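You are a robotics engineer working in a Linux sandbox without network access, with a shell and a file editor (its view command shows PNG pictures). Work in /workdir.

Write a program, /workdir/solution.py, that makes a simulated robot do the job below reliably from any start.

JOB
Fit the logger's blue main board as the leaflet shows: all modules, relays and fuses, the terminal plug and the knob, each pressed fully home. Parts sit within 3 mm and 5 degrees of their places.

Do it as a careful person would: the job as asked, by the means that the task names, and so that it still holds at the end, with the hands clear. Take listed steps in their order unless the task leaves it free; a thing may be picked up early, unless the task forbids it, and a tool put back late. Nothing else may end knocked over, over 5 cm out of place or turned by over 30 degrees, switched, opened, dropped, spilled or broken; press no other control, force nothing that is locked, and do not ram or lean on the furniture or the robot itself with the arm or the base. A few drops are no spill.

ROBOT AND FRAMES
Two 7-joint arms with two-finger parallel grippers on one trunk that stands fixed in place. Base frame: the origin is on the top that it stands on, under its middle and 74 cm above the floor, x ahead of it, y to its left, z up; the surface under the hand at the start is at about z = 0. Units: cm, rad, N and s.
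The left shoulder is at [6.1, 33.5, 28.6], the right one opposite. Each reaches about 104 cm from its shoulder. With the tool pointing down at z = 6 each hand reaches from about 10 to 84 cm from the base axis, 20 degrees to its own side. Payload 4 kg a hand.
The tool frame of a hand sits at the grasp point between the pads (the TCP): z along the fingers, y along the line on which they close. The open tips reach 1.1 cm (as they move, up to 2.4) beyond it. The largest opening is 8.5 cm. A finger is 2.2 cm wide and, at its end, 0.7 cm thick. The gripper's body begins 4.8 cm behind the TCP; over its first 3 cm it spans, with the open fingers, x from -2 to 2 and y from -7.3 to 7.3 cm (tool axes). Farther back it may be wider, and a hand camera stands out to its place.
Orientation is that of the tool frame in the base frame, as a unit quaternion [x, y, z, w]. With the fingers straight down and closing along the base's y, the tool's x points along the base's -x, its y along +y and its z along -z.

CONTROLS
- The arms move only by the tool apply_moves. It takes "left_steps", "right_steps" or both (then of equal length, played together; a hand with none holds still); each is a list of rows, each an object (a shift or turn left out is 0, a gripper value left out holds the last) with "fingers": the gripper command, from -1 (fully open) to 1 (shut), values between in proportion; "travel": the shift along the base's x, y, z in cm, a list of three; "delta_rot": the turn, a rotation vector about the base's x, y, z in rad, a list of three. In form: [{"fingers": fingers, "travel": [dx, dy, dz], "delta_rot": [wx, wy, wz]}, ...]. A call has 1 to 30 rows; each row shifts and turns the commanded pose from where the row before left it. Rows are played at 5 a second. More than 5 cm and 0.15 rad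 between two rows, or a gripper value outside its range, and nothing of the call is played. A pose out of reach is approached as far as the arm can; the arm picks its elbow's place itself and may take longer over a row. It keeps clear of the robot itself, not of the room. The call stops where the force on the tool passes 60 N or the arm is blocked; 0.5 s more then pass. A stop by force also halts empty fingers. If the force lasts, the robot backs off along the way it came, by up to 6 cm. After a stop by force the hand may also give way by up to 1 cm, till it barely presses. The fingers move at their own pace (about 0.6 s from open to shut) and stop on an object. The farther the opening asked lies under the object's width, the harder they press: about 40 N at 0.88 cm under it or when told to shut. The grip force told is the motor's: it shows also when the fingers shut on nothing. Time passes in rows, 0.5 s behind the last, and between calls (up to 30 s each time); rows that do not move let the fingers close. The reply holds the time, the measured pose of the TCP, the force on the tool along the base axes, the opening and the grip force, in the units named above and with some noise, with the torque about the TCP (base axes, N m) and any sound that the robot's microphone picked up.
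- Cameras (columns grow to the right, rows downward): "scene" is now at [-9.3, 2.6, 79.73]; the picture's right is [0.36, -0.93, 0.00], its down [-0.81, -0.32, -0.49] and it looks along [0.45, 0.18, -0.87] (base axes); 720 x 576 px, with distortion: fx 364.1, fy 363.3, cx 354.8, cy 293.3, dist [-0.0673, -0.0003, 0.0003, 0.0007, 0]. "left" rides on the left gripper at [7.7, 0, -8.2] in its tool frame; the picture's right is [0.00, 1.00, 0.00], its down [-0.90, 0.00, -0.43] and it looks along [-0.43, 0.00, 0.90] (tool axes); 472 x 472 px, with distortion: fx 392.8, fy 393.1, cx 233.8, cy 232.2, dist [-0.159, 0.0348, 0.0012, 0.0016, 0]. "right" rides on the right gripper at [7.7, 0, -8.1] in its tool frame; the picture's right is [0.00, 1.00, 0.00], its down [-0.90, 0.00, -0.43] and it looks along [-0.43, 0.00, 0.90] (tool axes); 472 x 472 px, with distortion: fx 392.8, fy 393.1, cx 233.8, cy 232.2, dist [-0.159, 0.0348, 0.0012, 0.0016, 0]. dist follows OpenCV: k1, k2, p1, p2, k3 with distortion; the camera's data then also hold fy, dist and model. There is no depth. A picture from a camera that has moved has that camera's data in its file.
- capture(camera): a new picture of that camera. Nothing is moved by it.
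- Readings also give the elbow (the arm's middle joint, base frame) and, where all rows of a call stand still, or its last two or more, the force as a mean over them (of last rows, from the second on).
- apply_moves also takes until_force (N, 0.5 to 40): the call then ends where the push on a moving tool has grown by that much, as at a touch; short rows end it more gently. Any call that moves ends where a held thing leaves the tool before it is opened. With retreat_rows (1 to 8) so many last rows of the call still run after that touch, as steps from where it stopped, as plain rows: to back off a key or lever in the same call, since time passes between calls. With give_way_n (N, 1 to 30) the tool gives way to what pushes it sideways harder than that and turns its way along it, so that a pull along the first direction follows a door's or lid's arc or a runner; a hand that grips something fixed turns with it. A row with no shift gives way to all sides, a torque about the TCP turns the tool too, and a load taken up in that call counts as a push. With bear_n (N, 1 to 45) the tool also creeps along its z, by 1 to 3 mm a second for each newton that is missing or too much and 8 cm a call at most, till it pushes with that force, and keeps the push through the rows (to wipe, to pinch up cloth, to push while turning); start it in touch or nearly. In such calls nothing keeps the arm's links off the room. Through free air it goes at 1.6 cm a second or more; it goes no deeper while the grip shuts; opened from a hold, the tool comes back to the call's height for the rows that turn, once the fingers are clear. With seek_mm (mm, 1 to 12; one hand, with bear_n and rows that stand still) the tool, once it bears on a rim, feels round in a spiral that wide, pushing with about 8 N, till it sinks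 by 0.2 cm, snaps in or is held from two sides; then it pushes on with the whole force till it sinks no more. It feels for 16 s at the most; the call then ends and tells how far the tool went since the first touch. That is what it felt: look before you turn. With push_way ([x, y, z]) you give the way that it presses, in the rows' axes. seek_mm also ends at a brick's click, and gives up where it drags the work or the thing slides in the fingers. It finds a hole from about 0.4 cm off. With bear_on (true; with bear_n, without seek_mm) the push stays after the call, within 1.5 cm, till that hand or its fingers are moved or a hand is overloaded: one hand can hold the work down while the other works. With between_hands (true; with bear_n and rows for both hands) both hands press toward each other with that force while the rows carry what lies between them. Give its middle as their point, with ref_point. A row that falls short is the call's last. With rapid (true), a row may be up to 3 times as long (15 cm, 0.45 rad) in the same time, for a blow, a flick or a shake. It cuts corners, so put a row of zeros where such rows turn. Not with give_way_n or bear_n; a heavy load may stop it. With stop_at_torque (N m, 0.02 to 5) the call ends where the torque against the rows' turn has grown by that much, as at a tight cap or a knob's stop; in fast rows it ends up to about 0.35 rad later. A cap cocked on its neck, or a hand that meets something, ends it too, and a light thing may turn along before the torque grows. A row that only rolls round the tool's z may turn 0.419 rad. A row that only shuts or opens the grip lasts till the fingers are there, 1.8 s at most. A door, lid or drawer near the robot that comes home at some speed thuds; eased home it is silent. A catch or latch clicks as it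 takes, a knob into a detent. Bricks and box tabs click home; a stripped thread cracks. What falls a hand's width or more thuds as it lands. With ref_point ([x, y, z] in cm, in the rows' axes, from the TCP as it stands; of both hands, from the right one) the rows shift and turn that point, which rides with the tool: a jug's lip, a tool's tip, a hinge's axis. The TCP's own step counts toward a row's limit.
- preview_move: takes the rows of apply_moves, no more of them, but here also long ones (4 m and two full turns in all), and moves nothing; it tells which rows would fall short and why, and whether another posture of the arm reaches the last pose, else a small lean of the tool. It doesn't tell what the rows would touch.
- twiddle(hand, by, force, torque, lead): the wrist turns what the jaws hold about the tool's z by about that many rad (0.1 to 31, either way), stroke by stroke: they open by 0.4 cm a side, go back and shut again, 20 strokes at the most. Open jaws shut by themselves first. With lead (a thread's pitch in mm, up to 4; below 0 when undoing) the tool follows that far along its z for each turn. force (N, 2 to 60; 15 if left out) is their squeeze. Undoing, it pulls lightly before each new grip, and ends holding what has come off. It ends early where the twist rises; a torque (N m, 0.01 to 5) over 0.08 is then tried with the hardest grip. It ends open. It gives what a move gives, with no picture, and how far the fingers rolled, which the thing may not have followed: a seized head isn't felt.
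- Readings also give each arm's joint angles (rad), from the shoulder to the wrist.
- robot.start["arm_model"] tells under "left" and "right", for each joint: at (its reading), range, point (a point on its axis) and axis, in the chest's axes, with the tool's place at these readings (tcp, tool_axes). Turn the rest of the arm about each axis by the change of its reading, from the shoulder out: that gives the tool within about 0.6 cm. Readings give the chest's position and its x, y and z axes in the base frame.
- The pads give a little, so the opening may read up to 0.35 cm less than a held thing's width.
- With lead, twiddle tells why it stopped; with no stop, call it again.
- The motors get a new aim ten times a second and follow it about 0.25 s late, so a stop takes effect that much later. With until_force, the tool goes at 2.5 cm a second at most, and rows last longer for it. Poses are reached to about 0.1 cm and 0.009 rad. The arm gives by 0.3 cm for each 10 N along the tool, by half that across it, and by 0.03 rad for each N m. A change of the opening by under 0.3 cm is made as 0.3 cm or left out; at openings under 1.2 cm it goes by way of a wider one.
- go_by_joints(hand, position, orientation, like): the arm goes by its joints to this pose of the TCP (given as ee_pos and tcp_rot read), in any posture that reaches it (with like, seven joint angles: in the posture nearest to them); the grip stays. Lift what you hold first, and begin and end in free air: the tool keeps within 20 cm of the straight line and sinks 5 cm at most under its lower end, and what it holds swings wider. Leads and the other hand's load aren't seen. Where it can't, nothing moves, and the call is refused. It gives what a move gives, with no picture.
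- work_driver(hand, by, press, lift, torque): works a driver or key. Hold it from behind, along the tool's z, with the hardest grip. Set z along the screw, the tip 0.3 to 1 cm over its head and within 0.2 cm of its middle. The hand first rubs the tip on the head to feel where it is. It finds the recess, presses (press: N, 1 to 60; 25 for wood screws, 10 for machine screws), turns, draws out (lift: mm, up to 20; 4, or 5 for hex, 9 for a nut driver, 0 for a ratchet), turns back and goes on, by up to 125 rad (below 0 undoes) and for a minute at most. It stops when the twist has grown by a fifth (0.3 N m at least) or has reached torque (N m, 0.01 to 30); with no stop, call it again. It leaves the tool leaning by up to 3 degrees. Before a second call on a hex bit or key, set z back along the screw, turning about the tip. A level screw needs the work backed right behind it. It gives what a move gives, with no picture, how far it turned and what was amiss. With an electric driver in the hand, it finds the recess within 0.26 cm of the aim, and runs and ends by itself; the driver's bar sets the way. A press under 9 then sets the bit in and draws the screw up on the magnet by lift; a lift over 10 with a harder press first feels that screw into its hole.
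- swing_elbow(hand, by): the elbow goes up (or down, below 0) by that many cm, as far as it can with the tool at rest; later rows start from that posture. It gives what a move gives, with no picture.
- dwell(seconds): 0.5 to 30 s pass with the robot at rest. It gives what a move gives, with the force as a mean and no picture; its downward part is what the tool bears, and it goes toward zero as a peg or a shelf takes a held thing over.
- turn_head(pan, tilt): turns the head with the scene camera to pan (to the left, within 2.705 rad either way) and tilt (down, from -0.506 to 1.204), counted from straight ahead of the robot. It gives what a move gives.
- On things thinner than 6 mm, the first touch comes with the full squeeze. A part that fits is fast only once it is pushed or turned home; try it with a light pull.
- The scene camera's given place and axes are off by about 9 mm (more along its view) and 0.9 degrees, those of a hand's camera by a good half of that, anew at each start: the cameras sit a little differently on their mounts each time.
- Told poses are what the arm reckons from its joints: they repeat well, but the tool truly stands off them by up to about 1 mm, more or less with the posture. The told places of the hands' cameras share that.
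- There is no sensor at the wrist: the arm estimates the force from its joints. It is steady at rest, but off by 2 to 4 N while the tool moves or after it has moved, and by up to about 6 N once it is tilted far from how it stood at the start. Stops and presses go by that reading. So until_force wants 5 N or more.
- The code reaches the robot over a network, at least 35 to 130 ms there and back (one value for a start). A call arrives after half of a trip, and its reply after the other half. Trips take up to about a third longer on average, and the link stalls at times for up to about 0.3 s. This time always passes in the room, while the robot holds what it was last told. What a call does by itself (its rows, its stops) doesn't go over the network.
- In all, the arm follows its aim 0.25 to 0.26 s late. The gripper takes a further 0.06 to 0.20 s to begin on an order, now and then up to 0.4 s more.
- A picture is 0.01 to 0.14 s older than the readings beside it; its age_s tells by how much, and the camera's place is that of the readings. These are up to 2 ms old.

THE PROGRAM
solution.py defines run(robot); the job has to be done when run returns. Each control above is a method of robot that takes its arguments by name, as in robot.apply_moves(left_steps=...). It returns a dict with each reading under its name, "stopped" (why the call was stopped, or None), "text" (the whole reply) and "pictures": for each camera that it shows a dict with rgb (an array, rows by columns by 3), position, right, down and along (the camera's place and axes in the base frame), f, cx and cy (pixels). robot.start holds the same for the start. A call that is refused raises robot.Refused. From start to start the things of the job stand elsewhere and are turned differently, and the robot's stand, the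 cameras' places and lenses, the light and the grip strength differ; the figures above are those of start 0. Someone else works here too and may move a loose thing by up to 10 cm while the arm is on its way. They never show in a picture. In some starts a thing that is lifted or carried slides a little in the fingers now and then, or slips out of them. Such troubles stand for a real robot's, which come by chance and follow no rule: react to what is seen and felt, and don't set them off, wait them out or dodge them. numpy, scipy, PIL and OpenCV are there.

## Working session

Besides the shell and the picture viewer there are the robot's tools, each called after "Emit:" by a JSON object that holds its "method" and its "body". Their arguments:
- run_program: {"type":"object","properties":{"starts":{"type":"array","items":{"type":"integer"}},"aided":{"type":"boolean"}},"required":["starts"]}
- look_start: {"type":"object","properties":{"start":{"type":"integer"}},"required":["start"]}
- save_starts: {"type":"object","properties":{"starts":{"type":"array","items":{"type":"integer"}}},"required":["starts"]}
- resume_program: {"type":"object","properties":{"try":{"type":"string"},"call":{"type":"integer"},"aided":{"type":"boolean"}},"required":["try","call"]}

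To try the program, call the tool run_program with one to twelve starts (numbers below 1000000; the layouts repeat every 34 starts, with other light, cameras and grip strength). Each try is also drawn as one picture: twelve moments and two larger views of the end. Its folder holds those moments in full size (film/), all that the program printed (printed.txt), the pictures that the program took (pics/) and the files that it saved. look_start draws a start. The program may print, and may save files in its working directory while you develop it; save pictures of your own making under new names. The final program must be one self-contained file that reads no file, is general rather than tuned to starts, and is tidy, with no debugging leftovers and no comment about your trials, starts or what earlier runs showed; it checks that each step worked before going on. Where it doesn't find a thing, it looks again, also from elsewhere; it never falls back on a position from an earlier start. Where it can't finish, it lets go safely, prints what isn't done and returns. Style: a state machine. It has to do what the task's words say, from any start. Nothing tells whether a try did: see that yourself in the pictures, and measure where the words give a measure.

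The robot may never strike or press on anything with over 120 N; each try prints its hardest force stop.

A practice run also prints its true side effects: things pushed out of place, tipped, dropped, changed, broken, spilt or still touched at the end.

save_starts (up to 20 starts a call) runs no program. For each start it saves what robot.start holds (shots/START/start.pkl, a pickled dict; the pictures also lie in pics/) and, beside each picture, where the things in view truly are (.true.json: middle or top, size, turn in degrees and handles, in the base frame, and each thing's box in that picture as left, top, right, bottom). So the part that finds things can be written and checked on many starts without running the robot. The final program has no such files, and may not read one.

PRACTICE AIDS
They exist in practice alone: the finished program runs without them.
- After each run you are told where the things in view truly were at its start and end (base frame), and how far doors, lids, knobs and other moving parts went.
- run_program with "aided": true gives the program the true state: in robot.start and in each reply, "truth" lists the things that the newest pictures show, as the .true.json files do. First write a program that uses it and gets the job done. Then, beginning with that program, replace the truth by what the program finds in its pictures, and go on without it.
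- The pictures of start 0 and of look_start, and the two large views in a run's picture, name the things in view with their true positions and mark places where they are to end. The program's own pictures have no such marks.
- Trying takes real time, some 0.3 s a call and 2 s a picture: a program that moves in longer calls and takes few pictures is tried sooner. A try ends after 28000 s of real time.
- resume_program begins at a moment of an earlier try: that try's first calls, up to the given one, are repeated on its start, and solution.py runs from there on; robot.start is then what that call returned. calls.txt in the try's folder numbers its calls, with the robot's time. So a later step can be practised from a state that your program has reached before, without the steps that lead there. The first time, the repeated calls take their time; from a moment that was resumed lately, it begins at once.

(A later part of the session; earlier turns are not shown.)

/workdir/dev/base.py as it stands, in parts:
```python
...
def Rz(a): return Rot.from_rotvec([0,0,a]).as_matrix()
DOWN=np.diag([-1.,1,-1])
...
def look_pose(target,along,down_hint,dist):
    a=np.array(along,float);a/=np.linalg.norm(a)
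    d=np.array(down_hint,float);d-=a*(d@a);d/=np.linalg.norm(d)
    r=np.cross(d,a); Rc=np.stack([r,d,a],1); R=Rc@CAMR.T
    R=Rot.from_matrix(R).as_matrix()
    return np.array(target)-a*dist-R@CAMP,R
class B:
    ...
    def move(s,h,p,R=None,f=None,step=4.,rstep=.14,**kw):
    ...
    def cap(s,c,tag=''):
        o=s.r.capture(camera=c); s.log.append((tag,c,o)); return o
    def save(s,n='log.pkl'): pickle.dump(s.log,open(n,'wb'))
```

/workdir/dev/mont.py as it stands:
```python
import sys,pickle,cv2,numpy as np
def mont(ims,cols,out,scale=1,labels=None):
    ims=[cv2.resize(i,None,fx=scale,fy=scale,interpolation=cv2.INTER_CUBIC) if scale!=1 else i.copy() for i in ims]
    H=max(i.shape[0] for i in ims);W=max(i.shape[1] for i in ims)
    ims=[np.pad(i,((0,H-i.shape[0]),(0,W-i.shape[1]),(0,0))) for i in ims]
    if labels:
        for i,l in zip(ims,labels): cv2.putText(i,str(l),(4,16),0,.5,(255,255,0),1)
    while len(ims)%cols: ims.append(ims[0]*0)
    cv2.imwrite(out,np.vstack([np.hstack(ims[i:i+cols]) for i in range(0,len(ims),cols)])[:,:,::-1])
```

```bash
cd /workdir
cat > solution.py <<'E'
import sys,os
sys.path.insert(0,'/workdir/dev')
from base import *
def run(robot):
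    b=B(robot)
    def gbj(h,p,R):
        b.last=robot.go_by_joints(hand=h,position=list(map(float,p)),orientation=Rot.from_matrix(R).as_quat().tolist())
        print(h,p,b.last[h+'_joint angles'])
    b.move('left',[30,25,20],DOWN)
    b.move('right',[30,-25,25],DOWN)
    # side view of left gripper (closing along x) and face view
    p,R=look_pose([30,25,28],[0,1,0],[0,0,-1],32);gbj('right',p,R)
    b.cap('right','side open'); b.log.append(('st','',b.last))
    for f in(0.,.55,1.):
        b.last=robot.apply_moves(left_steps=[{'fingers':f}]);print(f,b.last['left_width'])
    b.cap('right','side shut'); b.log.append(('st','',b.last))
    b.move('left',[30,25,20],Rz(np.pi/2)@DOWN)
    b.cap('right','face shut'); b.log.append(('st','',b.last))
    for f in(.55,0.,-.5,-1.):
        b.last=robot.apply_moves(left_steps=[{'fingers':f}]);print(f,b.last['left_width'])
        b.cap('right',f'face {f}'); b.log.append(('st','',b.last));b.cap('left',f'own {f}')
    b.move('left',[40,45,30],DOWN)
    for tg,al,d in(([-5,0,15],[-1,.5,-.2],45),([-8,0,50],[-1,.5,0],50),([-5,0,20],[-.1,1,-.3],30)):
        try:
            p,R=look_pose(tg,al,[0,0,1],d);gbj('right',p,R);b.cap('right','mast')
        except robot.Refused as e: print(e)
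    b.save()
E
```

```text
(no output)
```

Emit:
{"method": "run_program", "body": {"starts": [7]}}

```text
start 7: the program crashed; ended at 3 s after 3 calls; force stops 0; side effects: none; picture: runs/007_start7/film.png
truly, at the start (base frame, cm): blue main board middle [26.9, -2.1, 2.1], turned -90.0 degrees; display module middle [13.2, 12.8, 0.9], turned -160.0 degrees; controller module middle [34.2, 28.6, 0.9], turned -24.0 degrees; red driver module middle [41.7, -31.0, 1.4], turned -8.0 degrees; purple shunt module middle [13.8, -1.1, 1.0], turned 42.0 degrees; orange relay middle [8.4, -23.5, 1.1], turned 71.0 degrees; orange relay middle [47.6, -22.1, 1.1], turned -96.0 degrees; red blade fuse middle [35.7, 46.4, 0.2], turned 175.0 degrees; blue blade fuse middle [18.7, 23.4, 0.2], turned 79.0 degrees; green terminal plug middle [34.7, -26.0, 0.8], turned -165.0 degrees; silver knob middle [31.9, -20.9, 0.9], turned 172.0 degrees; logger leaflet middle [55.8, 2.9, 13.3], turned -86.0 degrees; fuse stand middle [27.5, 36.5, 0.6], turned -90.0 degrees
truly, at the end (base frame, cm): blue main board middle [26.9, -2.1, 2.1], turned -90.0 degrees; display module middle [13.2, 12.8, 0.9], turned -160.0 degrees; controller module middle [34.2, 28.6, 0.9], turned -24.0 degrees; red driver module middle [41.7, -31.0, 1.4], turned -8.0 degrees; purple shunt module middle [13.8, -1.1, 1.0], turned 42.0 degrees; orange relay middle [8.4, -23.5, 1.1], turned 71.0 degrees; orange relay middle [47.6, -22.1, 1.1], turned -96.0 degrees; red blade fuse middle [35.7, 46.4, 0.2], turned 175.0 degrees; blue blade fuse middle [18.7, 23.4, 0.2], turned 79.0 degrees; green terminal plug middle [34.7, -26.0, 0.8], turned -165.0 degrees; silver knob middle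 [31.9, -20.9, 0.9], turned 172.0 degrees; fuse stand middle [27.5, 36.5, 0.6], turned -90.0 degrees; logger leaflet middle [55.8, 2.9, 13.3], turned -86.0 degrees
left -> [30 25 20] err [-0.04 -0.03  0.03] [ 0.    -0.002  0.   ] t 1.8 pics []
right -> [ 30 -25  25] err [-0.06 -0.05 -0.08] [ 0.002 -0.006 -0.002] t 3.2 pics []
Traceback (most recent call last):
  File "solution.py", line 12, in run
    p,R=look_pose([30,25,28],[0,1,0],[0,0,-1],32);gbj('right',p,R)
                                                  ~~~^^^^^^^^^^^^^
  File "solution.py", line 7, in gbj
    b.last=robot.go_by_joints(hand=h,position=list(map(float,p)),orientation=Rot.from_matrix(R).as_quat().tolist())
           ~~~~~~~~~~~~~~~~~~^^^^^^^^^^^^^^^^^^^^^^^^^^^^^^^^^^^^^^^^^^^^^^^^^^^^^^^^^^^^^^^^^^^^^^^^^^^^^^^^^^^^^^
Refused: it found no way there; nothing moved
```

```bash
cd /workdir; R=$(ls -d runs/* | tail -1); python3 -c "
import sys;sys.path.insert(0,'dev')
from mont import *
L=[l for l in pickle.load(open('$R/log.pkl','rb')) if l[1]]
g=lambda im:(255*(im/255.)**.6).astype(np.uint8)
mont([g(o['pictures'][c]['rgb']) for t,c,o in L],5,'viz/a.png',.85,[l[0] for l in L])
"
```

```text
Traceback (most recent call last):
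  File "<string>", line 4, in <module>
    L=[l for l in pickle.load(open('runs/007_start7/log.pkl','rb')) if l[1]]
                              ~~~~^^^^^^^^^^^^^^^^^^^^^^^^^^^^^^^^
FileNotFoundError: [Errno 2] No such file or directory: 'runs/007_start7/log.pkl'
```

View /workdir/viz/a.png

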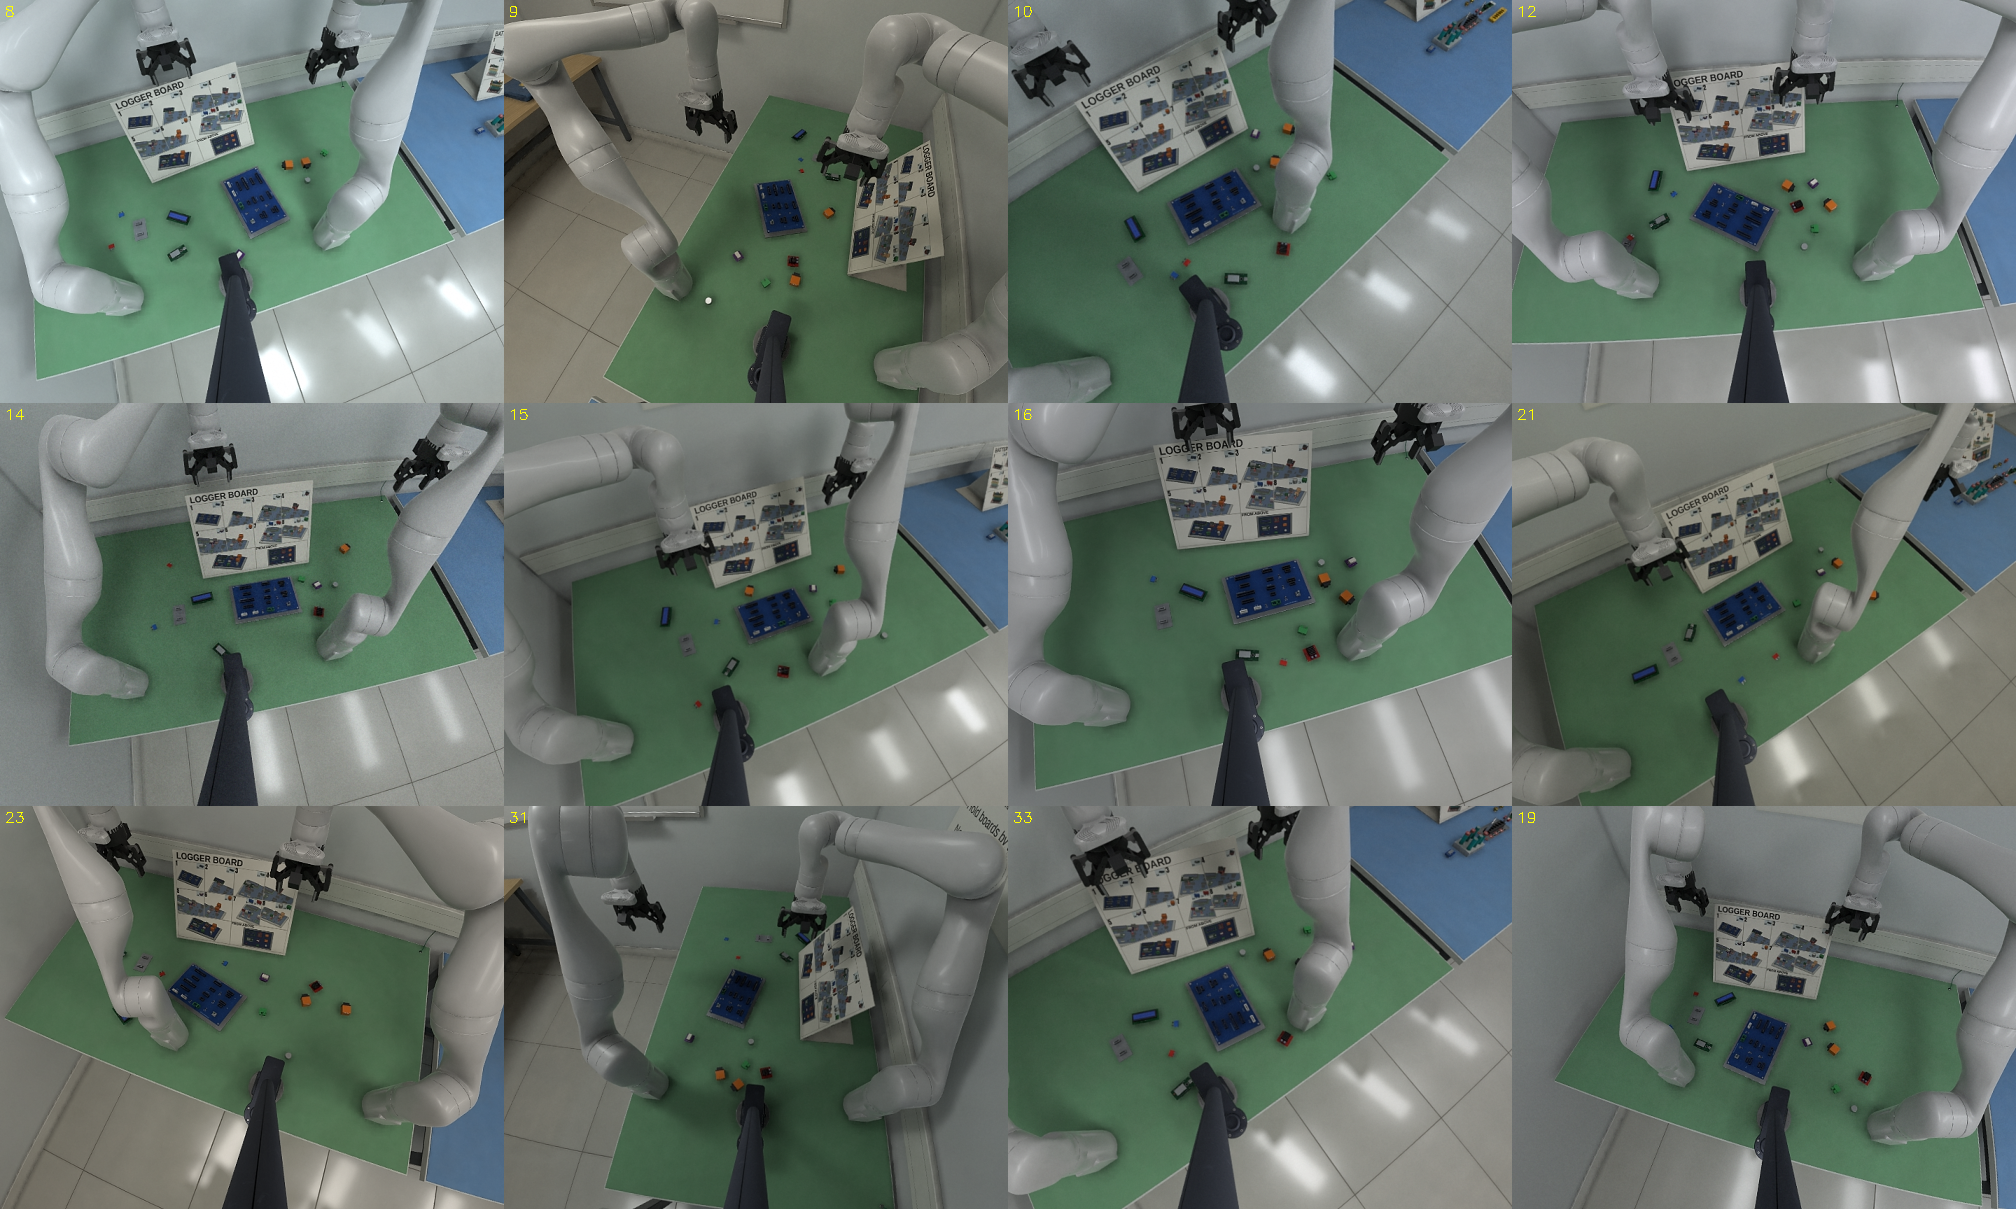

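```bash
cd /workdir; cat > dev/zero.py <<'E'
import pickle,numpy as np
from scipy.spatial.transform import Rotation as Rot
np.set_printoptions(precision=3,suppress=True,linewidth=150)
for s in (0,1,21):
  d=pickle.load(open(f'shots/{s}/start.pkl','rb'))
  for h in('left','right'):
    m=d['arm_model'][h];P=np.array(m['point']);A=np.array(m['axis']);t=np.array(m['tcp']);R=np.array(m['tool_axes']).T
    for i in range(7):
        r=Rot.from_rotvec(-A[i]/np.linalg.norm(A[i])*m['at'][i]).as_matrix()
        P[i+1:]=(P[i+1:]-P[i])@r.T+P[i];A[i+1:]=A[i+1:]@r.T;t=r@(t-P[i])+P[i];R=r@R
    print(s,h,P.round(2).tolist(),A.round(2).tolist(),t,R.round(3).tolist())
E
python3 dev/zero.py
```

```text
0 left [[6.0, 33.0, -12.83], [6.0, 33.53, 0.0], [6.0, 34.17, 21.04], [6.0, 33.54, 42.08], [6.01, 32.9, 62.92], [6.01, 32.89, 73.52], [6.01, 32.87, 90.26]] [[0.0, 0.0, -1.0], [-0.0, 1.0, 0.0], [0.0, -0.0, 1.0], [0.0, 1.0, 0.0], [0.0, 0.0, 1.0], [0.0, 1.0, -0.0], [-0.0, -0.0, 1.0]] [  6.005  32.873 104.47 ] [[-1.0, 0.0, -0.0], [-0.0, -1.0, -0.0], [-0.0, -0.0, 1.0]]
0 right [[6.0, -33.0, -12.83], [6.0, -33.54, 0.0], [5.99, -34.18, 21.04], [5.99, -33.54, 42.08], [5.99, -32.9, 62.92], [5.99, -32.88, 73.51], [5.99, -32.86, 90.25]] [[0.0, 0.0, 1.0], [-0.0, 1.0, 0.0], [0.0, -0.0, -1.0], [-0.0, 1.0, -0.0], [0.0, -0.0, -1.0], [-0.0, 1.0, 0.0], [0.0, 0.0, -1.0]] [  5.99  -32.862 104.463] [[-1.0, -0.0, -0.0], [0.0, -1.0, -0.0], [-0.0, -0.0, 1.0]]
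1 left [[6.0, 33.0, -12.83], [6.0, 33.53, 0.0], [6.0, 34.18, 21.04], [6.0, 33.53, 42.08], [6.0, 32.9, 62.93], [6.0, 32.88, 73.51], [6.01, 32.86, 90.26]] [[0.0, 0.0, -1.0], [0.0, 1.0, 0.0], [0.0, 0.0, 1.0], [0.0, 1.0, 0.0], [0.0, 0.0, 1.0], [0.0, 1.0, -0.0], [0.0, 0.0, 1.0]] [  6.01   32.862 104.465] [[-1.0, -0.0, 0.0], [0.0, -1.0, 0.0], [0.0, 0.0, 1.0]]
1 right [[6.0, -33.0, -12.83], [5.99, -33.54, 0.0], [6.0, -34.18, 21.04], [6.0, -33.54, 42.08], [6.0, -32.9, 62.94], [6.0, -32.89, 73.53], [6.0, -32.87, 90.27]] [[0.0, 0.0, 1.0], [-0.0, 1.0, 0.0], [0.0, 0.0, -1.0], [-0.0, 1.0, 0.0], [-0.0, 0.0, -1.0], [-0.0, 1.0, 0.0], [0.0, 0.0, -1.0]] [  5.999 -32.863 104.476] [[-1.0, 0.0, -0.0], [-0.0, -1.0, -0.0], [-0.0, -0.0, 1.0]]
21 left [[6.0, 33.0, -12.83], [6.0, 33.53, 0.0], [5.99, 34.17, 21.05], [6.0, 33.54, 42.08], [6.0, 32.9, 62.91], [6.0, 32.88, 73.51], [6.0, 32.86, 90.26]] [[0.0, 0.0, -1.0], [-0.0, 1.0, 0.0], [-0.0, 0.0, 1.0], [-0.0, 1.0, 0.0], [0.0, -0.0, 1.0], [-0.0, 1.0, -0.0], [-0.0, 0.0, 1.0]] [  6.     32.862 104.457] [[-1.0, 0.0, -0.0], [-0.0, -1.0, 0.0], [-0.0, 0.0, 1.0]]
21 right [[6.0, -33.0, -12.83], [6.0, -33.54, 0.0], [6.0, -34.18, 21.04], [5.99, -33.54, 42.08], [5.99, -32.9, 62.92], [5.99, -32.88, 73.52], [5.99, -32.86, 90.26]] [[0.0, 0.0, 1.0], [-0.0, 1.0, 0.0], [0.0, -0.0, -1.0], [0.0, 1.0, 0.0], [0.0, 0.0, -1.0], [0.0, 1.0, 0.0], [0.0, 0.0, -1.0]] [  5.983 -32.872 104.473] [[-1.0, -0.0, -0.0], [0.0, -1.0, -0.0], [-0.0, -0.0, 1.0]]
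```

```bash
cd /workdir; cat > dev/kin0.py <<'E'
import numpy as np
from scipy.spatial.transform import Rotation as Rot
def axis_turns(axis, angles):
    x,y,z=axis;K=np.array([[0,-z,y],[z,0,-x],[-y,x,0.]])
    return np.eye(3)+np.sin(angles)[:,None,None]*K+(1-np.cos(angles))[:,None,None]*(K@K)
def logs(R):
    v=np.stack([R[:,2,1]-R[:,1,2],R[:,0,2]-R[:,2,0],R[:,1,0]-R[:,0,1]],1)/2
    s=np.linalg.norm(v,axis=1);c=(np.trace(R,axis1=1,axis2=2)-1)/2
    return v*(np.arctan2(s,c)/np.maximum(s,1e-9))[:,None]
class Chain:
    def __init__(s,m,chest):
        P=np.array(m['point'])+chest;A=np.array(m['axis']);t=np.array(m['tcp'])+chest;R=np.array(m['tool_axes']).T
        for i in range(7):
            r=Rot.from_rotvec(-A[i]/np.linalg.norm(A[i])*m['at'][i]).as_matrix()
            P[i+1:]=(P[i+1:]-P[i])@r.T+P[i];A[i+1:]=A[i+1:]@r.T;t=r@(t-P[i])+P[i];R=r@R
        s.P0=np.vstack([P,t]);s.A=np.round(A);s.R0=np.round(R);s.lo,s.hi=np.array(m['range']).T
        s.S=np.array([P[0,0],P[0,1],P[1,2]]);s.L1=P[3,2]-P[1,2];s.L2=P[5,2]-P[3,2];s.L3=t[2]-P[5,2]
    def fk(s,q):
        q=np.atleast_2d(q);n=len(q);R=np.tile(np.eye(3),(n,1,1));P=np.empty((n,8,3));A=np.empty((n,7,3));P[:,0]=s.P0[0]
        for i in range(7):
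            A[:,i]=R@s.A[i];R=R@axis_turns(s.A[i],q[:,i]);P[:,i+1]=P[:,i]+R@(s.P0[i+1]-s.P0[i])
        return P,A,R@s.R0
    def refine(s,q,p,R,it=4):
        q=np.atleast_2d(q).copy()
        for k in range(it+1):
            P,A,Rq=s.fk(q);e=np.hstack([p-P[:,7],30*logs(R@Rq.transpose(0,2,1))])
            if k==it:break
            J=np.concatenate([np.cross(A,P[:,7:]-P[:,:7]),30*A],2)
            q+=(J@np.linalg.solve(J.transpose(0,2,1)@J+1.*np.eye(6),e[:,:,None]))[:,:,0]
        return q,np.linalg.norm(e,axis=1)
    def seeds(s,p,R,psis):
        W=p-R[:,2]*s.L3-s.S;d=np.linalg.norm(W);u=W/d
        c=(d*d-s.L1**2-s.L2**2)/(2*s.L1*s.L2)
        if abs(c)>1:return np.zeros((0,7))
        q4=np.arccos(c);a=(s.L1**2-s.L2**2+d*d)/(2*d);h=np.sqrt(s.L1**2-a*a)
        up=np.array([0,0,1.])-u*u[2];up/=np.linalg.norm(up);sd=np.cross(u,up)
        E=u*a+h*(np.cos(psis)[:,None]*up+np.sin(psis)[:,None]*sd)
        z=E/s.L1;f=(W-E)/s.L2;y=np.cross(z,f);y/=np.linalg.norm(y,axis=1)[:,None]
        R3=np.stack([np.cross(y,z),y,z],2);R4=np.stack([np.cross(y,f),y,f],2)
        def zyz(M,sg):
            return np.stack([np.arctan2(sg*M[:,1,2],sg*M[:,0,2]),sg*np.arccos(np.clip(M[:,2,2],-1,1)),np.arctan2(sg*M[:,2,1],-sg*M[:,2,0])],1)
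        Wr=R4.transpose(0,2,1)@(R@s.R0.T);sign=s.A.sum(1)
        return np.vstack([np.hstack([zyz(R3,a),np.full((len(psis),1),q4),zyz(Wr,b)])*sign for a in(1,-1) for b in(1,-1)])
    def ik(s,p,R,psis=np.linspace(-1.2,1.2,13)):
        q=s.seeds(np.array(p,float),R,psis)
        q,e=s.refine(q,np.array(p,float),R)
        return q[(e<.05)&((q>s.lo+.06)&(q<s.hi-.06)).all(1)]
E
cat > solution.py <<'E'
import sys,os
sys.path.insert(0,'/workdir/dev')
from base import *
from kin0 import *
np.set_printoptions(precision=3,suppress=True,linewidth=150)
def run(robot):
    b=B(robot)
    C={h:Chain(robot.start['arm_model'][h],np.array(robot.start['chest position'])) for h in('left','right')}
    def jm(h,q1,step=.7):
        q0=np.array(b.last[h+'_joint angles']);n=int(np.ceil(np.abs(q1-q0).max()/step))
        for k in range(1,n+1):
            q=q0+(q1-q0)*k/n;P,A,R=C[h].fk(q);t0=b.last['time']
            try:
                b.last=robot.go_by_joints(hand=h,position=P[0,7].tolist(),orientation=Rot.from_matrix(R[0]).as_quat().tolist(),like=q.tolist())
            except robot.Refused as e: print('REF',e,P[0,7]);continue
            qq=np.array(b.last[h+'_joint angles'])
            print(h,P[0,7],'dq',qq-q,'fkerr',C[h].fk(qq)[0][0,7]-b.last[h+'_ee_pos'],'dt %.1f'%(b.last['time']-t0),b.last['stopped'])
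    def gbj(h,p,R):
        Q=C[h].ik(p,R)
        if not len(Q): print('no ik',p);return
        q0=np.array(b.last[h+'_joint angles']);E=C[h].fk(Q)[0][:,3]
        jm(h,Q[np.argmin(np.linalg.norm(Q-q0,axis=1)-E[:,2]*.1)])
    gbj('left',[28,25,20],DOWN)
    gbj('right',[30,-25,25],DOWN)
    p,R=look_pose([28,25,26],[0,1,0],[0,0,1],25);gbj('right',p,R)
    b.cap('right','side open'); b.log.append(('st','',b.last))
    for f in(0.,.55,1.):
        b.last=robot.apply_moves(left_steps=[{'fingers':f}]);print(f,b.last['left_width'])
    b.cap('right','side shut'); b.log.append(('st','',b.last))
    gbj('left',[28,25,20],Rz(np.pi/2)@DOWN)
    b.cap('right','face shut'); b.log.append(('st','',b.last))
    for f in(.55,0.,-.5,-1.):
        b.last=robot.apply_moves(left_steps=[{'fingers':f}]);print(f,b.last['left_width'])
        b.cap('right',f'face {f}'); b.log.append(('st','',b.last));b.cap('left',f'own {f}')
    gbj('left',[30,55,30],DOWN)
    for tg,al,d in(([-5,0,15],[-1,.5,-.4],35),([-8,0,45],[-1,1,0],35),([-5,0,20],[-.1,1,-.5],30)):
        p,R=look_pose(tg,al,[0,0,1],d);gbj('right',p,R);b.cap('right','mast')
    b.save()
E
```

```text
(no output)
```

Emit:
{"method": "run_program", "body": {"starts": [7]}}

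```text
start 7: the program ran to its end; ended at 75 s after 46 calls; force stops 0; side effects: none; picture: runs/008_start7/film.png
truly, at the start (base frame, cm): blue main board middle [26.9, -2.1, 2.1], turned -90.0 degrees; display module middle [13.2, 12.8, 0.9], turned -160.0 degrees; controller module middle [34.2, 28.6, 0.9], turned -24.0 degrees; red driver module middle [41.7, -31.0, 1.4], turned -8.0 degrees; purple shunt module middle [13.8, -1.1, 1.0], turned 42.0 degrees; orange relay middle [8.4, -23.5, 1.1], turned 71.0 degrees; orange relay middle [47.6, -22.1, 1.1], turned -96.0 degrees; red blade fuse middle [35.7, 46.4, 0.2], turned 175.0 degrees; blue blade fuse middle [18.7, 23.4, 0.2], turned 79.0 degrees; green terminal plug middle [34.7, -26.0, 0.8], turned -165.0 degrees; silver knob middle [31.9, -20.9, 0.9], turned 172.0 degrees; logger leaflet middle [55.8, 2.9, 13.3], turned -86.0 degrees; fuse stand middle [27.5, 36.5, 0.6], turned -90.0 degrees
truly, at the end (base frame, cm): blue main board middle [26.9, -2.1, 2.1], turned -90.0 degrees; display module middle [13.2, 12.8, 0.9], turned -160.0 degrees; controller module middle [34.2, 28.6, 0.9], turned -24.0 degrees; red driver module middle [41.7, -31.0, 1.4], turned -8.0 degrees; purple shunt module middle [13.8, -1.1, 1.0], turned 42.0 degrees; orange relay middle [8.4, -23.5, 1.1], turned 71.0 degrees; orange relay middle [47.6, -22.1, 1.1], turned -96.0 degrees; red blade fuse middle [35.7, 46.4, 0.2], turned 175.0 degrees; blue blade fuse middle [18.7, 23.4, 0.2], turned 79.0 degrees; green terminal plug middle [34.7, -26.0, 0.8], turned -165.0 degrees; silver knob middle [31.9, -20.9, 0.9], turned 172.0 degrees; fuse stand middle [27.5, 36.5, 0.6], turned -90.0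 degrees
424] dq [ 0.016 -0.005  0.023  0.004  0.    -0.013 -0.005] fkerr [-0.006 -0.017 -0.023] dt 2.5 None
0.0 4.29
0.55 1.88
1.0 0.0
left [27.979 24.986 20.011] dq [-0.049  0.002 -0.052 -0.003  0.004  0.001 -0.01 ] fkerr [0.008 0.005 0.01 ] dt 2.4 None
left [27.99  24.994 20.006] dq [-0.101  0.002 -0.098 -0.002 -0.004  0.     0.009] fkerr [-0.078  0.006 -0.02 ] dt 2.3 None
left [28. 25. 20.] dq [-0.149  0.005 -0.146 -0.005 -0.003  0.001  0.004] fkerr [-0.022  0.043 -0.009] dt 2.3 None
0.55 1.88
0.0 4.29
-0.5 6.4
-1.0 8.48
left [30.847 28.808 21.536] dq [ 0.059 -0.002  0.06  -0.    -0.     0.003  0.001] fkerr [-0.008  0.016  0.018] dt 2.8 None
left [32.873 33.391 23.138] dq [ 0.122 -0.005  0.125  0.005 -0.001 -0.002 -0.   ] fkerr [ 0.021  0.044 -0.013] dt 2.5 None
left [33.907 38.554 24.791] dq [ 0.192 -0.005  0.195  0.007 -0.003 -0.002  0.003] fkerr [ 0.008  0.009 -0.004] dt 2.6 None
left [33.813 44.057 26.49 ] dq [ 0.262 -0.007  0.273  0.008 -0.013  0.002  0.018] fkerr [-0.026 -0.038 -0.001] dt 2.5 None
left [32.513 49.632 28.228] dq [ 0.063 -0.004  0.066  0.001 -0.001  0.     0.002] fkerr [0.021 0.007 0.048] dt 2.6 None
left [30. 55. 30.] dq [ 0.156 -0.007  0.166  0.008 -0.01  -0.003  0.014] fkerr [-0.067 -0.001 -0.004] dt 2.5 None
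right [18.057  5.988 30.946] dq [ 0.007 -0.004  0.01   0.004 -0.006 -0.001  0.002] fkerr [-0.01  -0.018 -0.027] dt 2.9 None
right [14.42  -9.71  26.404] dq [ 0.016 -0.007  0.025  0.001 -0.005 -0.008  0.007] fkerr [-0.059 -0.038 -0.001] dt 2.8 None
right [ 13.647 -10.947  31.01 ] dq [-0.029  0.    -0.03   0.     0.002  0.    -0.001] fkerr [-0.044 -0.033  0.007] dt 2.2 None
right [ 11.629 -12.405  39.064] dq [-0.038  0.001 -0.035 -0.004 -0.    -0.005  0.004] fkerr [-0.041  0.021 -0.007] dt 2.1 None
right [  9.172 -17.172  48.424] dq [ 0.02  -0.009  0.009 -0.002  0.002  0.005 -0.009] fkerr [-0.008 -0.025  0.018] dt 2.2 None
right [ 7.926 -1.683 53.297] dq [-0.017  0.004 -0.01  -0.002 -0.003 -0.009  0.004] fkerr [-0.016 -0.011 -0.003] dt 2.6 None
right [ 2.339  6.615 58.922] dq [-0.041  0.005 -0.025  0.004 -0.017 -0.019  0.008] fkerr [-0.098 -0.08   0.025] dt 2.5 None
right [-3.511  7.233 56.299] dq [-0.029  0.003 -0.008  0.004  0.01  -0.027 -0.013] fkerr [-0.     0.013 -0.028] dt 2.6 None
right [-7.533 -0.505 44.684] dq [-0.017 -0.001 -0.008 -0.001 -0.018 -0.008  0.016] fkerr [-0.041 -0.016  0.018] dt 6.4 None
right [ -3.434 -15.663  31.656] dq [-0.031 -0.009 -0.012  0.003 -0.013 -0.014  0.023] fkerr [-0.004 -0.017 -0.016] dt 2.6 None
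```

```bash
cd /workdir; R=$(ls -d runs/* | tail -1); cat $R/printed.txt; rm viz/a.png; python3 -c "
import sys;sys.path.insert(0,'dev')
from mont import *
L=[l for l in pickle.load(open('$R/log.pkl','rb')) if l[1]]
g=lambda im:(255*(im/255.)**.6).astype(np.uint8)
mont([g(o['pictures'][c]['rgb']) for t,c,o in L],5,'viz/a.png',.85,[l[0] for l in L])
"
```

```text
left [28. 25. 20.] dq [-0.116 -0.    -0.115 -0.002 -0.003 -0.002  0.002] fkerr [ 0.025 -0.023 -0.003] dt 2.5 None
right [ 36.193 -21.718  28.214] dq [-0.019 -0.001 -0.018  0.001 -0.002 -0.002 -0.002] fkerr [-0.003  0.014  0.019] dt 1.8 None
right [ 30. -25.  25.] dq [-0.033  0.001 -0.031 -0.001 -0.003  0.001  0.004] fkerr [-0.02  -0.009 -0.025] dt 1.9 None
right [ 44.209 -20.748  23.272] dq [ 0.125 -0.004  0.129  0.001 -0.023 -0.     0.023] fkerr [0.002 0.048 0.026] dt 2.5 None
right [45.558 -3.635 24.635] dq [ 0.037 -0.003  0.037 -0.002  0.045  0.001 -0.052] fkerr [-0.027 -0.011 -0.03 ] dt 2.5 None
right [28.    10.715 29.424] dq [ 0.016 -0.005  0.023  0.004  0.    -0.013 -0.005] fkerr [-0.006 -0.017 -0.023] dt 2.5 None
0.0 4.29
0.55 1.88
1.0 0.0
left [27.979 24.986 20.011] dq [-0.049  0.002 -0.052 -0.003  0.004  0.001 -0.01 ] fkerr [0.008 0.005 0.01 ] dt 2.4 None
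left [27.99  24.994 20.006] dq [-0.101  0.002 -0.098 -0.002 -0.004  0.     0.009] fkerr [-0.078  0.006 -0.02 ] dt 2.3 None
left [28. 25. 20.] dq [-0.149  0.005 -0.146 -0.005 -0.003  0.001  0.004] fkerr [-0.022  0.043 -0.009] dt 2.3 None
0.55 1.88
0.0 4.29
-0.5 6.4
-1.0 8.48
left [30.847 28.808 21.536] dq [ 0.059 -0.002  0.06  -0.    -0.     0.003  0.001] fkerr [-0.008  0.016  0.018] dt 2.8 None
left [32.873 33.391 23.138] dq [ 0.122 -0.005  0.125  0.005 -0.001 -0.002 -0.   ] fkerr [ 0.021  0.044 -0.013] dt 2.5 None
left [33.907 38.554 24.791] dq [ 0.192 -0.005  0.195  0.007 -0.003 -0.002  0.003] fkerr [ 0.008  0.009 -0.004] dt 2.6 None
left [33.813 44.057 26.49 ] dq [ 0.262 -0.007  0.273  0.008 -0.013  0.002  0.018] fkerr [-0.026 -0.038 -0.001] dt 2.5 None
left [32.513 49.632 28.228] dq [ 0.063 -0.004  0.066  0.001 -0.001  0.     0.002] fkerr [0.021 0.007 0.048] dt 2.6 None
left [30. 55. 30.] dq [ 0.156 -0.007  0.166  0.008 -0.01  -0.003  0.014] fkerr [-0.067 -0.001 -0.004] dt 2.5 None
right [18.057  5.988 30.946] dq [ 0.007 -0.004  0.01   0.004 -0.006 -0.001  0.002] fkerr [-0.01  -0.018 -0.027] dt 2.9 None
right [14.42  -9.71  26.404] dq [ 0.016 -0.007  0.025  0.001 -0.005 -0.008  0.007] fkerr [-0.059 -0.038 -0.001] dt 2.8 None
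right [ 13.647 -10.947  31.01 ] dq [-0.029  0.    -0.03   0.     0.002  0.    -0.001] fkerr [-0.044 -0.033  0.007] dt 2.2 None
right [ 11.629 -12.405  39.064] dq [-0.038  0.001 -0.035 -0.004 -0.    -0.005  0.004] fkerr [-0.041  0.021 -0.007] dt 2.1 None
right [  9.172 -17.172  48.424] dq [ 0.02  -0.009  0.009 -0.002  0.002  0.005 -0.009] fkerr [-0.008 -0.025  0.018] dt 2.2 None
right [ 7.926 -1.683 53.297] dq [-0.017  0.004 -0.01  -0.002 -0.003 -0.009  0.004] fkerr [-0.016 -0.011 -0.003] dt 2.6 None
right [ 2.339  6.615 58.922] dq [-0.041  0.005 -0.025  0.004 -0.017 -0.019  0.008] fkerr [-0.098 -0.08   0.025] dt 2.5 None
right [-3.511  7.233 56.299] dq [-0.029  0.003 -0.008  0.004  0.01  -0.027 -0.013] fkerr [-0.     0.013 -0.028] dt 2.6 None
right [-7.533 -0.505 44.684] dq [-0.017 -0.001 -0.008 -0.001 -0.018 -0.008  0.016] fkerr [-0.041 -0.016  0.018] dt 6.4 None
right [ -3.434 -15.663  31.656] dq [-0.031 -0.009 -0.012  0.003 -0.013 -0.014  0.023] fkerr [-0.004 -0.017 -0.016] dt 2.6 None
```

View /workdir/viz/a.png

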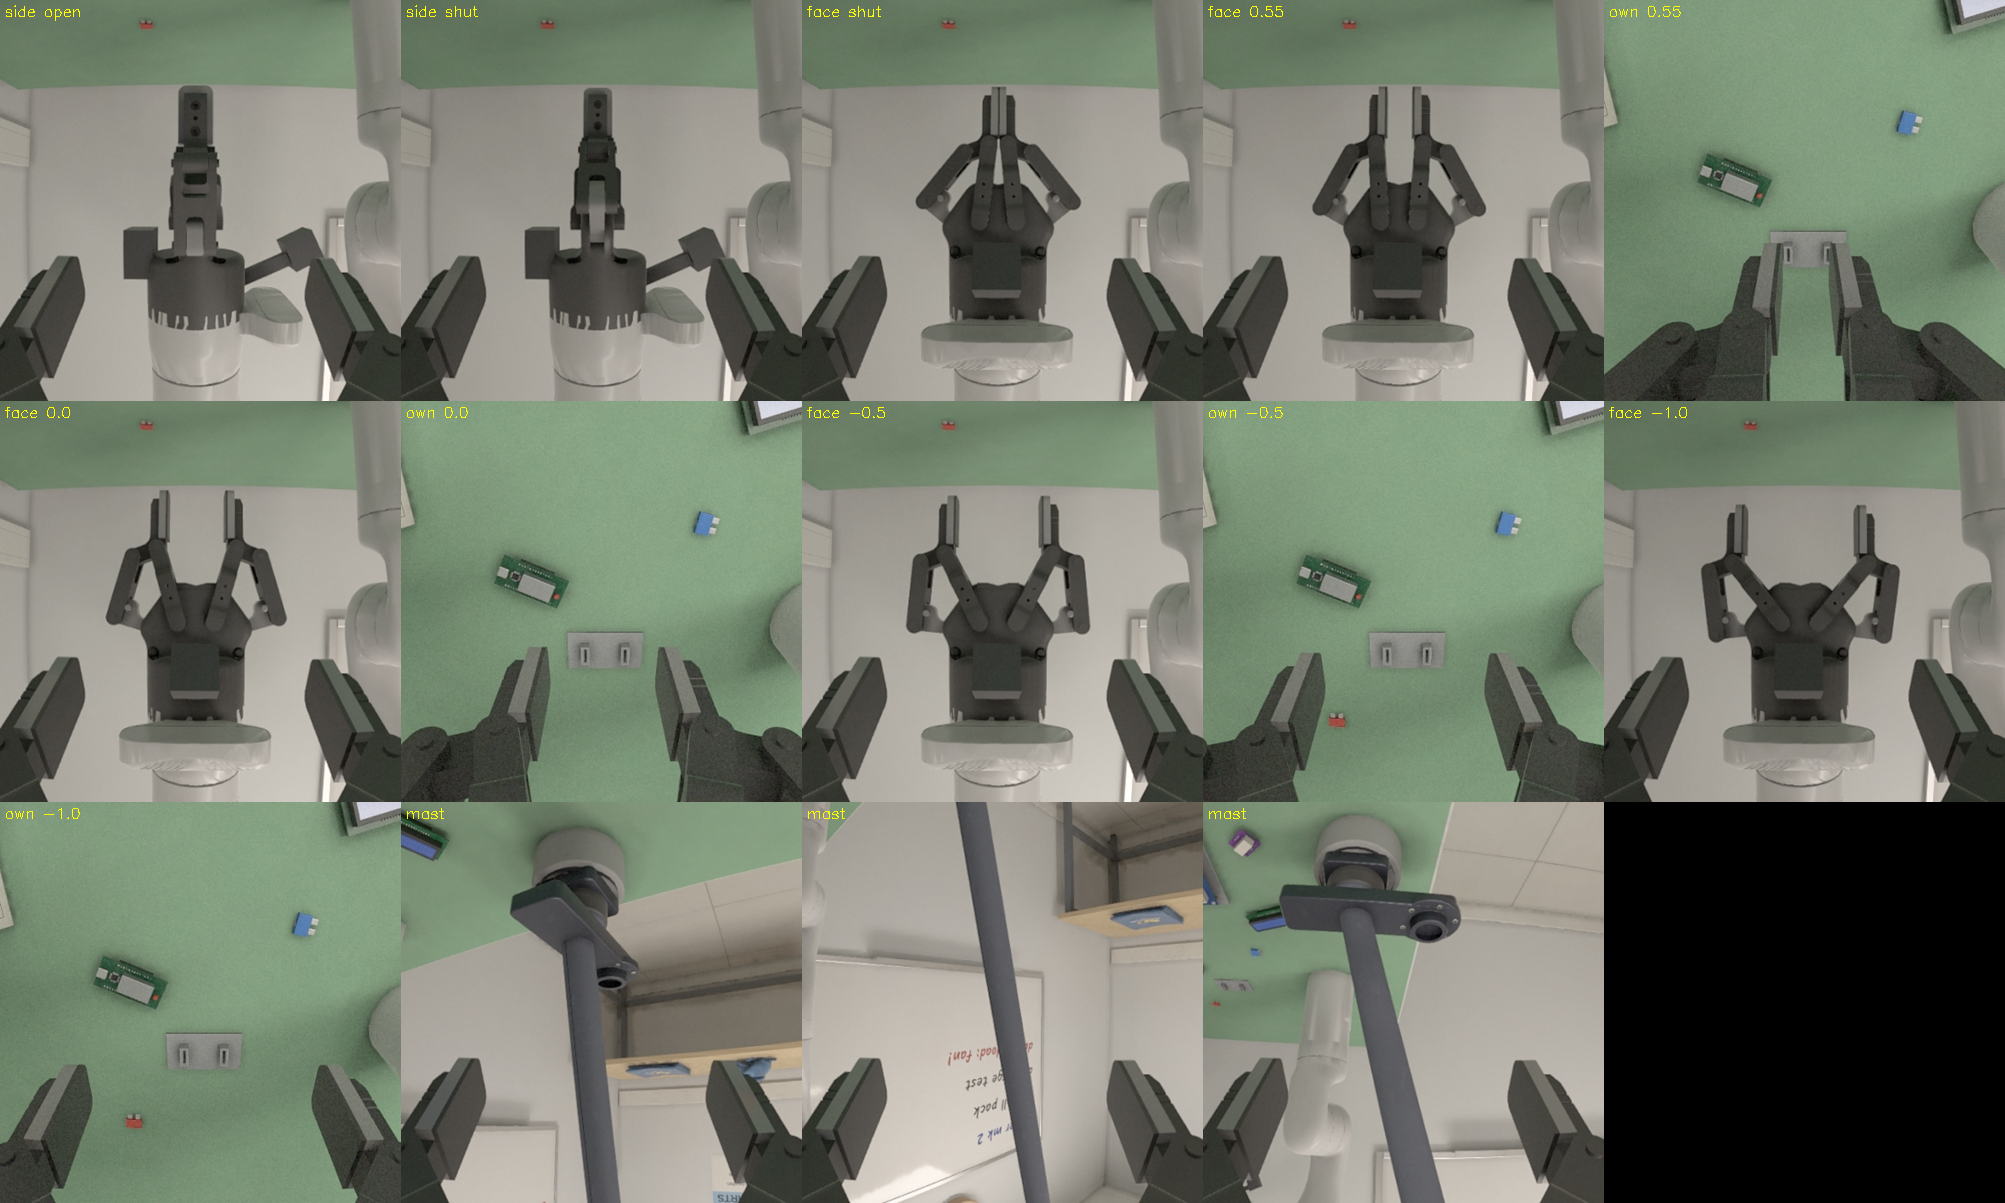

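```bash
cd /workdir; cat > dev/meas.py <<'E'
import sys;sys.path.insert(0,'/workdir/dev')
from mont import *
from scipy.spatial.transform import Rotation as Rot
def proj(p,X):
    R=np.array([p['right'],p['down'],p['along']]);Y=(X-p['position'])@R.T
    x=Y[...,0]/Y[...,2];y=Y[...,1]/Y[...,2];k1,k2,p1,p2,k3=p['dist'];r=x*x+y*y;g=1+k1*r+k2*r*r
    return np.stack([p['f']*(x*g+2*p1*x*y+p2*(r+2*x*x))+p['cx'],p['fy']*(y*g+p1*(r+2*y*y)+2*p2*x*y)+p['cy']],-1)
def ortho(p,O,u,v,ur,vr,S,grid=1,gam=.6):
    U,V=np.meshgrid(np.arange(ur[0],ur[1],1/S),np.arange(vr[1],vr[0],-1/S))
    m=proj(p,np.array(O)+U[...,None]*np.array(u)+V[...,None]*np.array(v)).astype(np.float32)
    im=cv2.remap((255*(p['rgb']/255.)**gam).astype(np.uint8),m[...,0],m[...,1],cv2.INTER_CUBIC)
    if grid:
        ov=im.copy()
        for a in np.arange(np.ceil(ur[0]/grid)*grid,ur[1],grid):
            x=int(round((a-ur[0])*S));cv2.line(ov,(x,0),(x,9999),(0,255,255) if abs(a)>1e-6 else (255,0,0),1);cv2.putText(im,'%g'%round(a,2),(x+1,10),0,.33,(255,255,0),1)
        for a in np.arange(np.ceil(vr[0]/grid)*grid,vr[1],grid):
            y=int(round((vr[1]-a)*S));cv2.line(ov,(0,y),(9999,y),(0,255,255) if abs(a)>1e-6 else (255,0,0),1);cv2.putText(im,'%g'%round(a,2),(1,y-1),0,.33,(255,255,0),1)
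        im=cv2.addWeighted(im,.75,ov,.25,0)
    return im
E
python3 -c "
import sys;sys.path.insert(0,'dev')
from meas import *
L=pickle.load(open('runs/008_start7/log.pkl','rb'))
ims=[]
for i,l in enumerate(L):
    if l[0] in('side shut','face shut','face 0.0','face -1.0'):
        st=L[i+1][2];R=Rot.from_quat(st['left_tcp_rot']).as_matrix()
        ims.append(ortho(l[2]['pictures']['right'],st['left_ee_pos'],R[:,0 if 'side' in l[0] else 1],R[:,2],(-8,11) if 'side' in l[0] else (-9,9),(-18,4),26))
M=[l[2]['pictures']['right'] for l in L if l[0]=='mast']
ims.append(ortho(M[2],[0,0,0],[1,0,0],[0,0,1],(-22,16),(-2,42),13,2))
ims.append(ortho(M[1],[0,0,0],[1,0,0],[0,0,1],(-22,16),(26,70),13,2))
ims.append(ortho(M[2],[0,0,14],[1,0,0],[0,1,0],(-22,16),(-20,20),13,2))
ims.append(ortho(M[0],[0,0,14],[1,0,0],[0,1,0],(-22,16),(-20,20),13,2))
mont(ims,4,'viz/a.png')
print([m['position'] for m in M])
"
```

```text
[array([ 24.48, -14.85,  26.8 ]), array([ 16.72, -24.82,  45.05]), array([ -2.27, -26.81,  33.29])]
```

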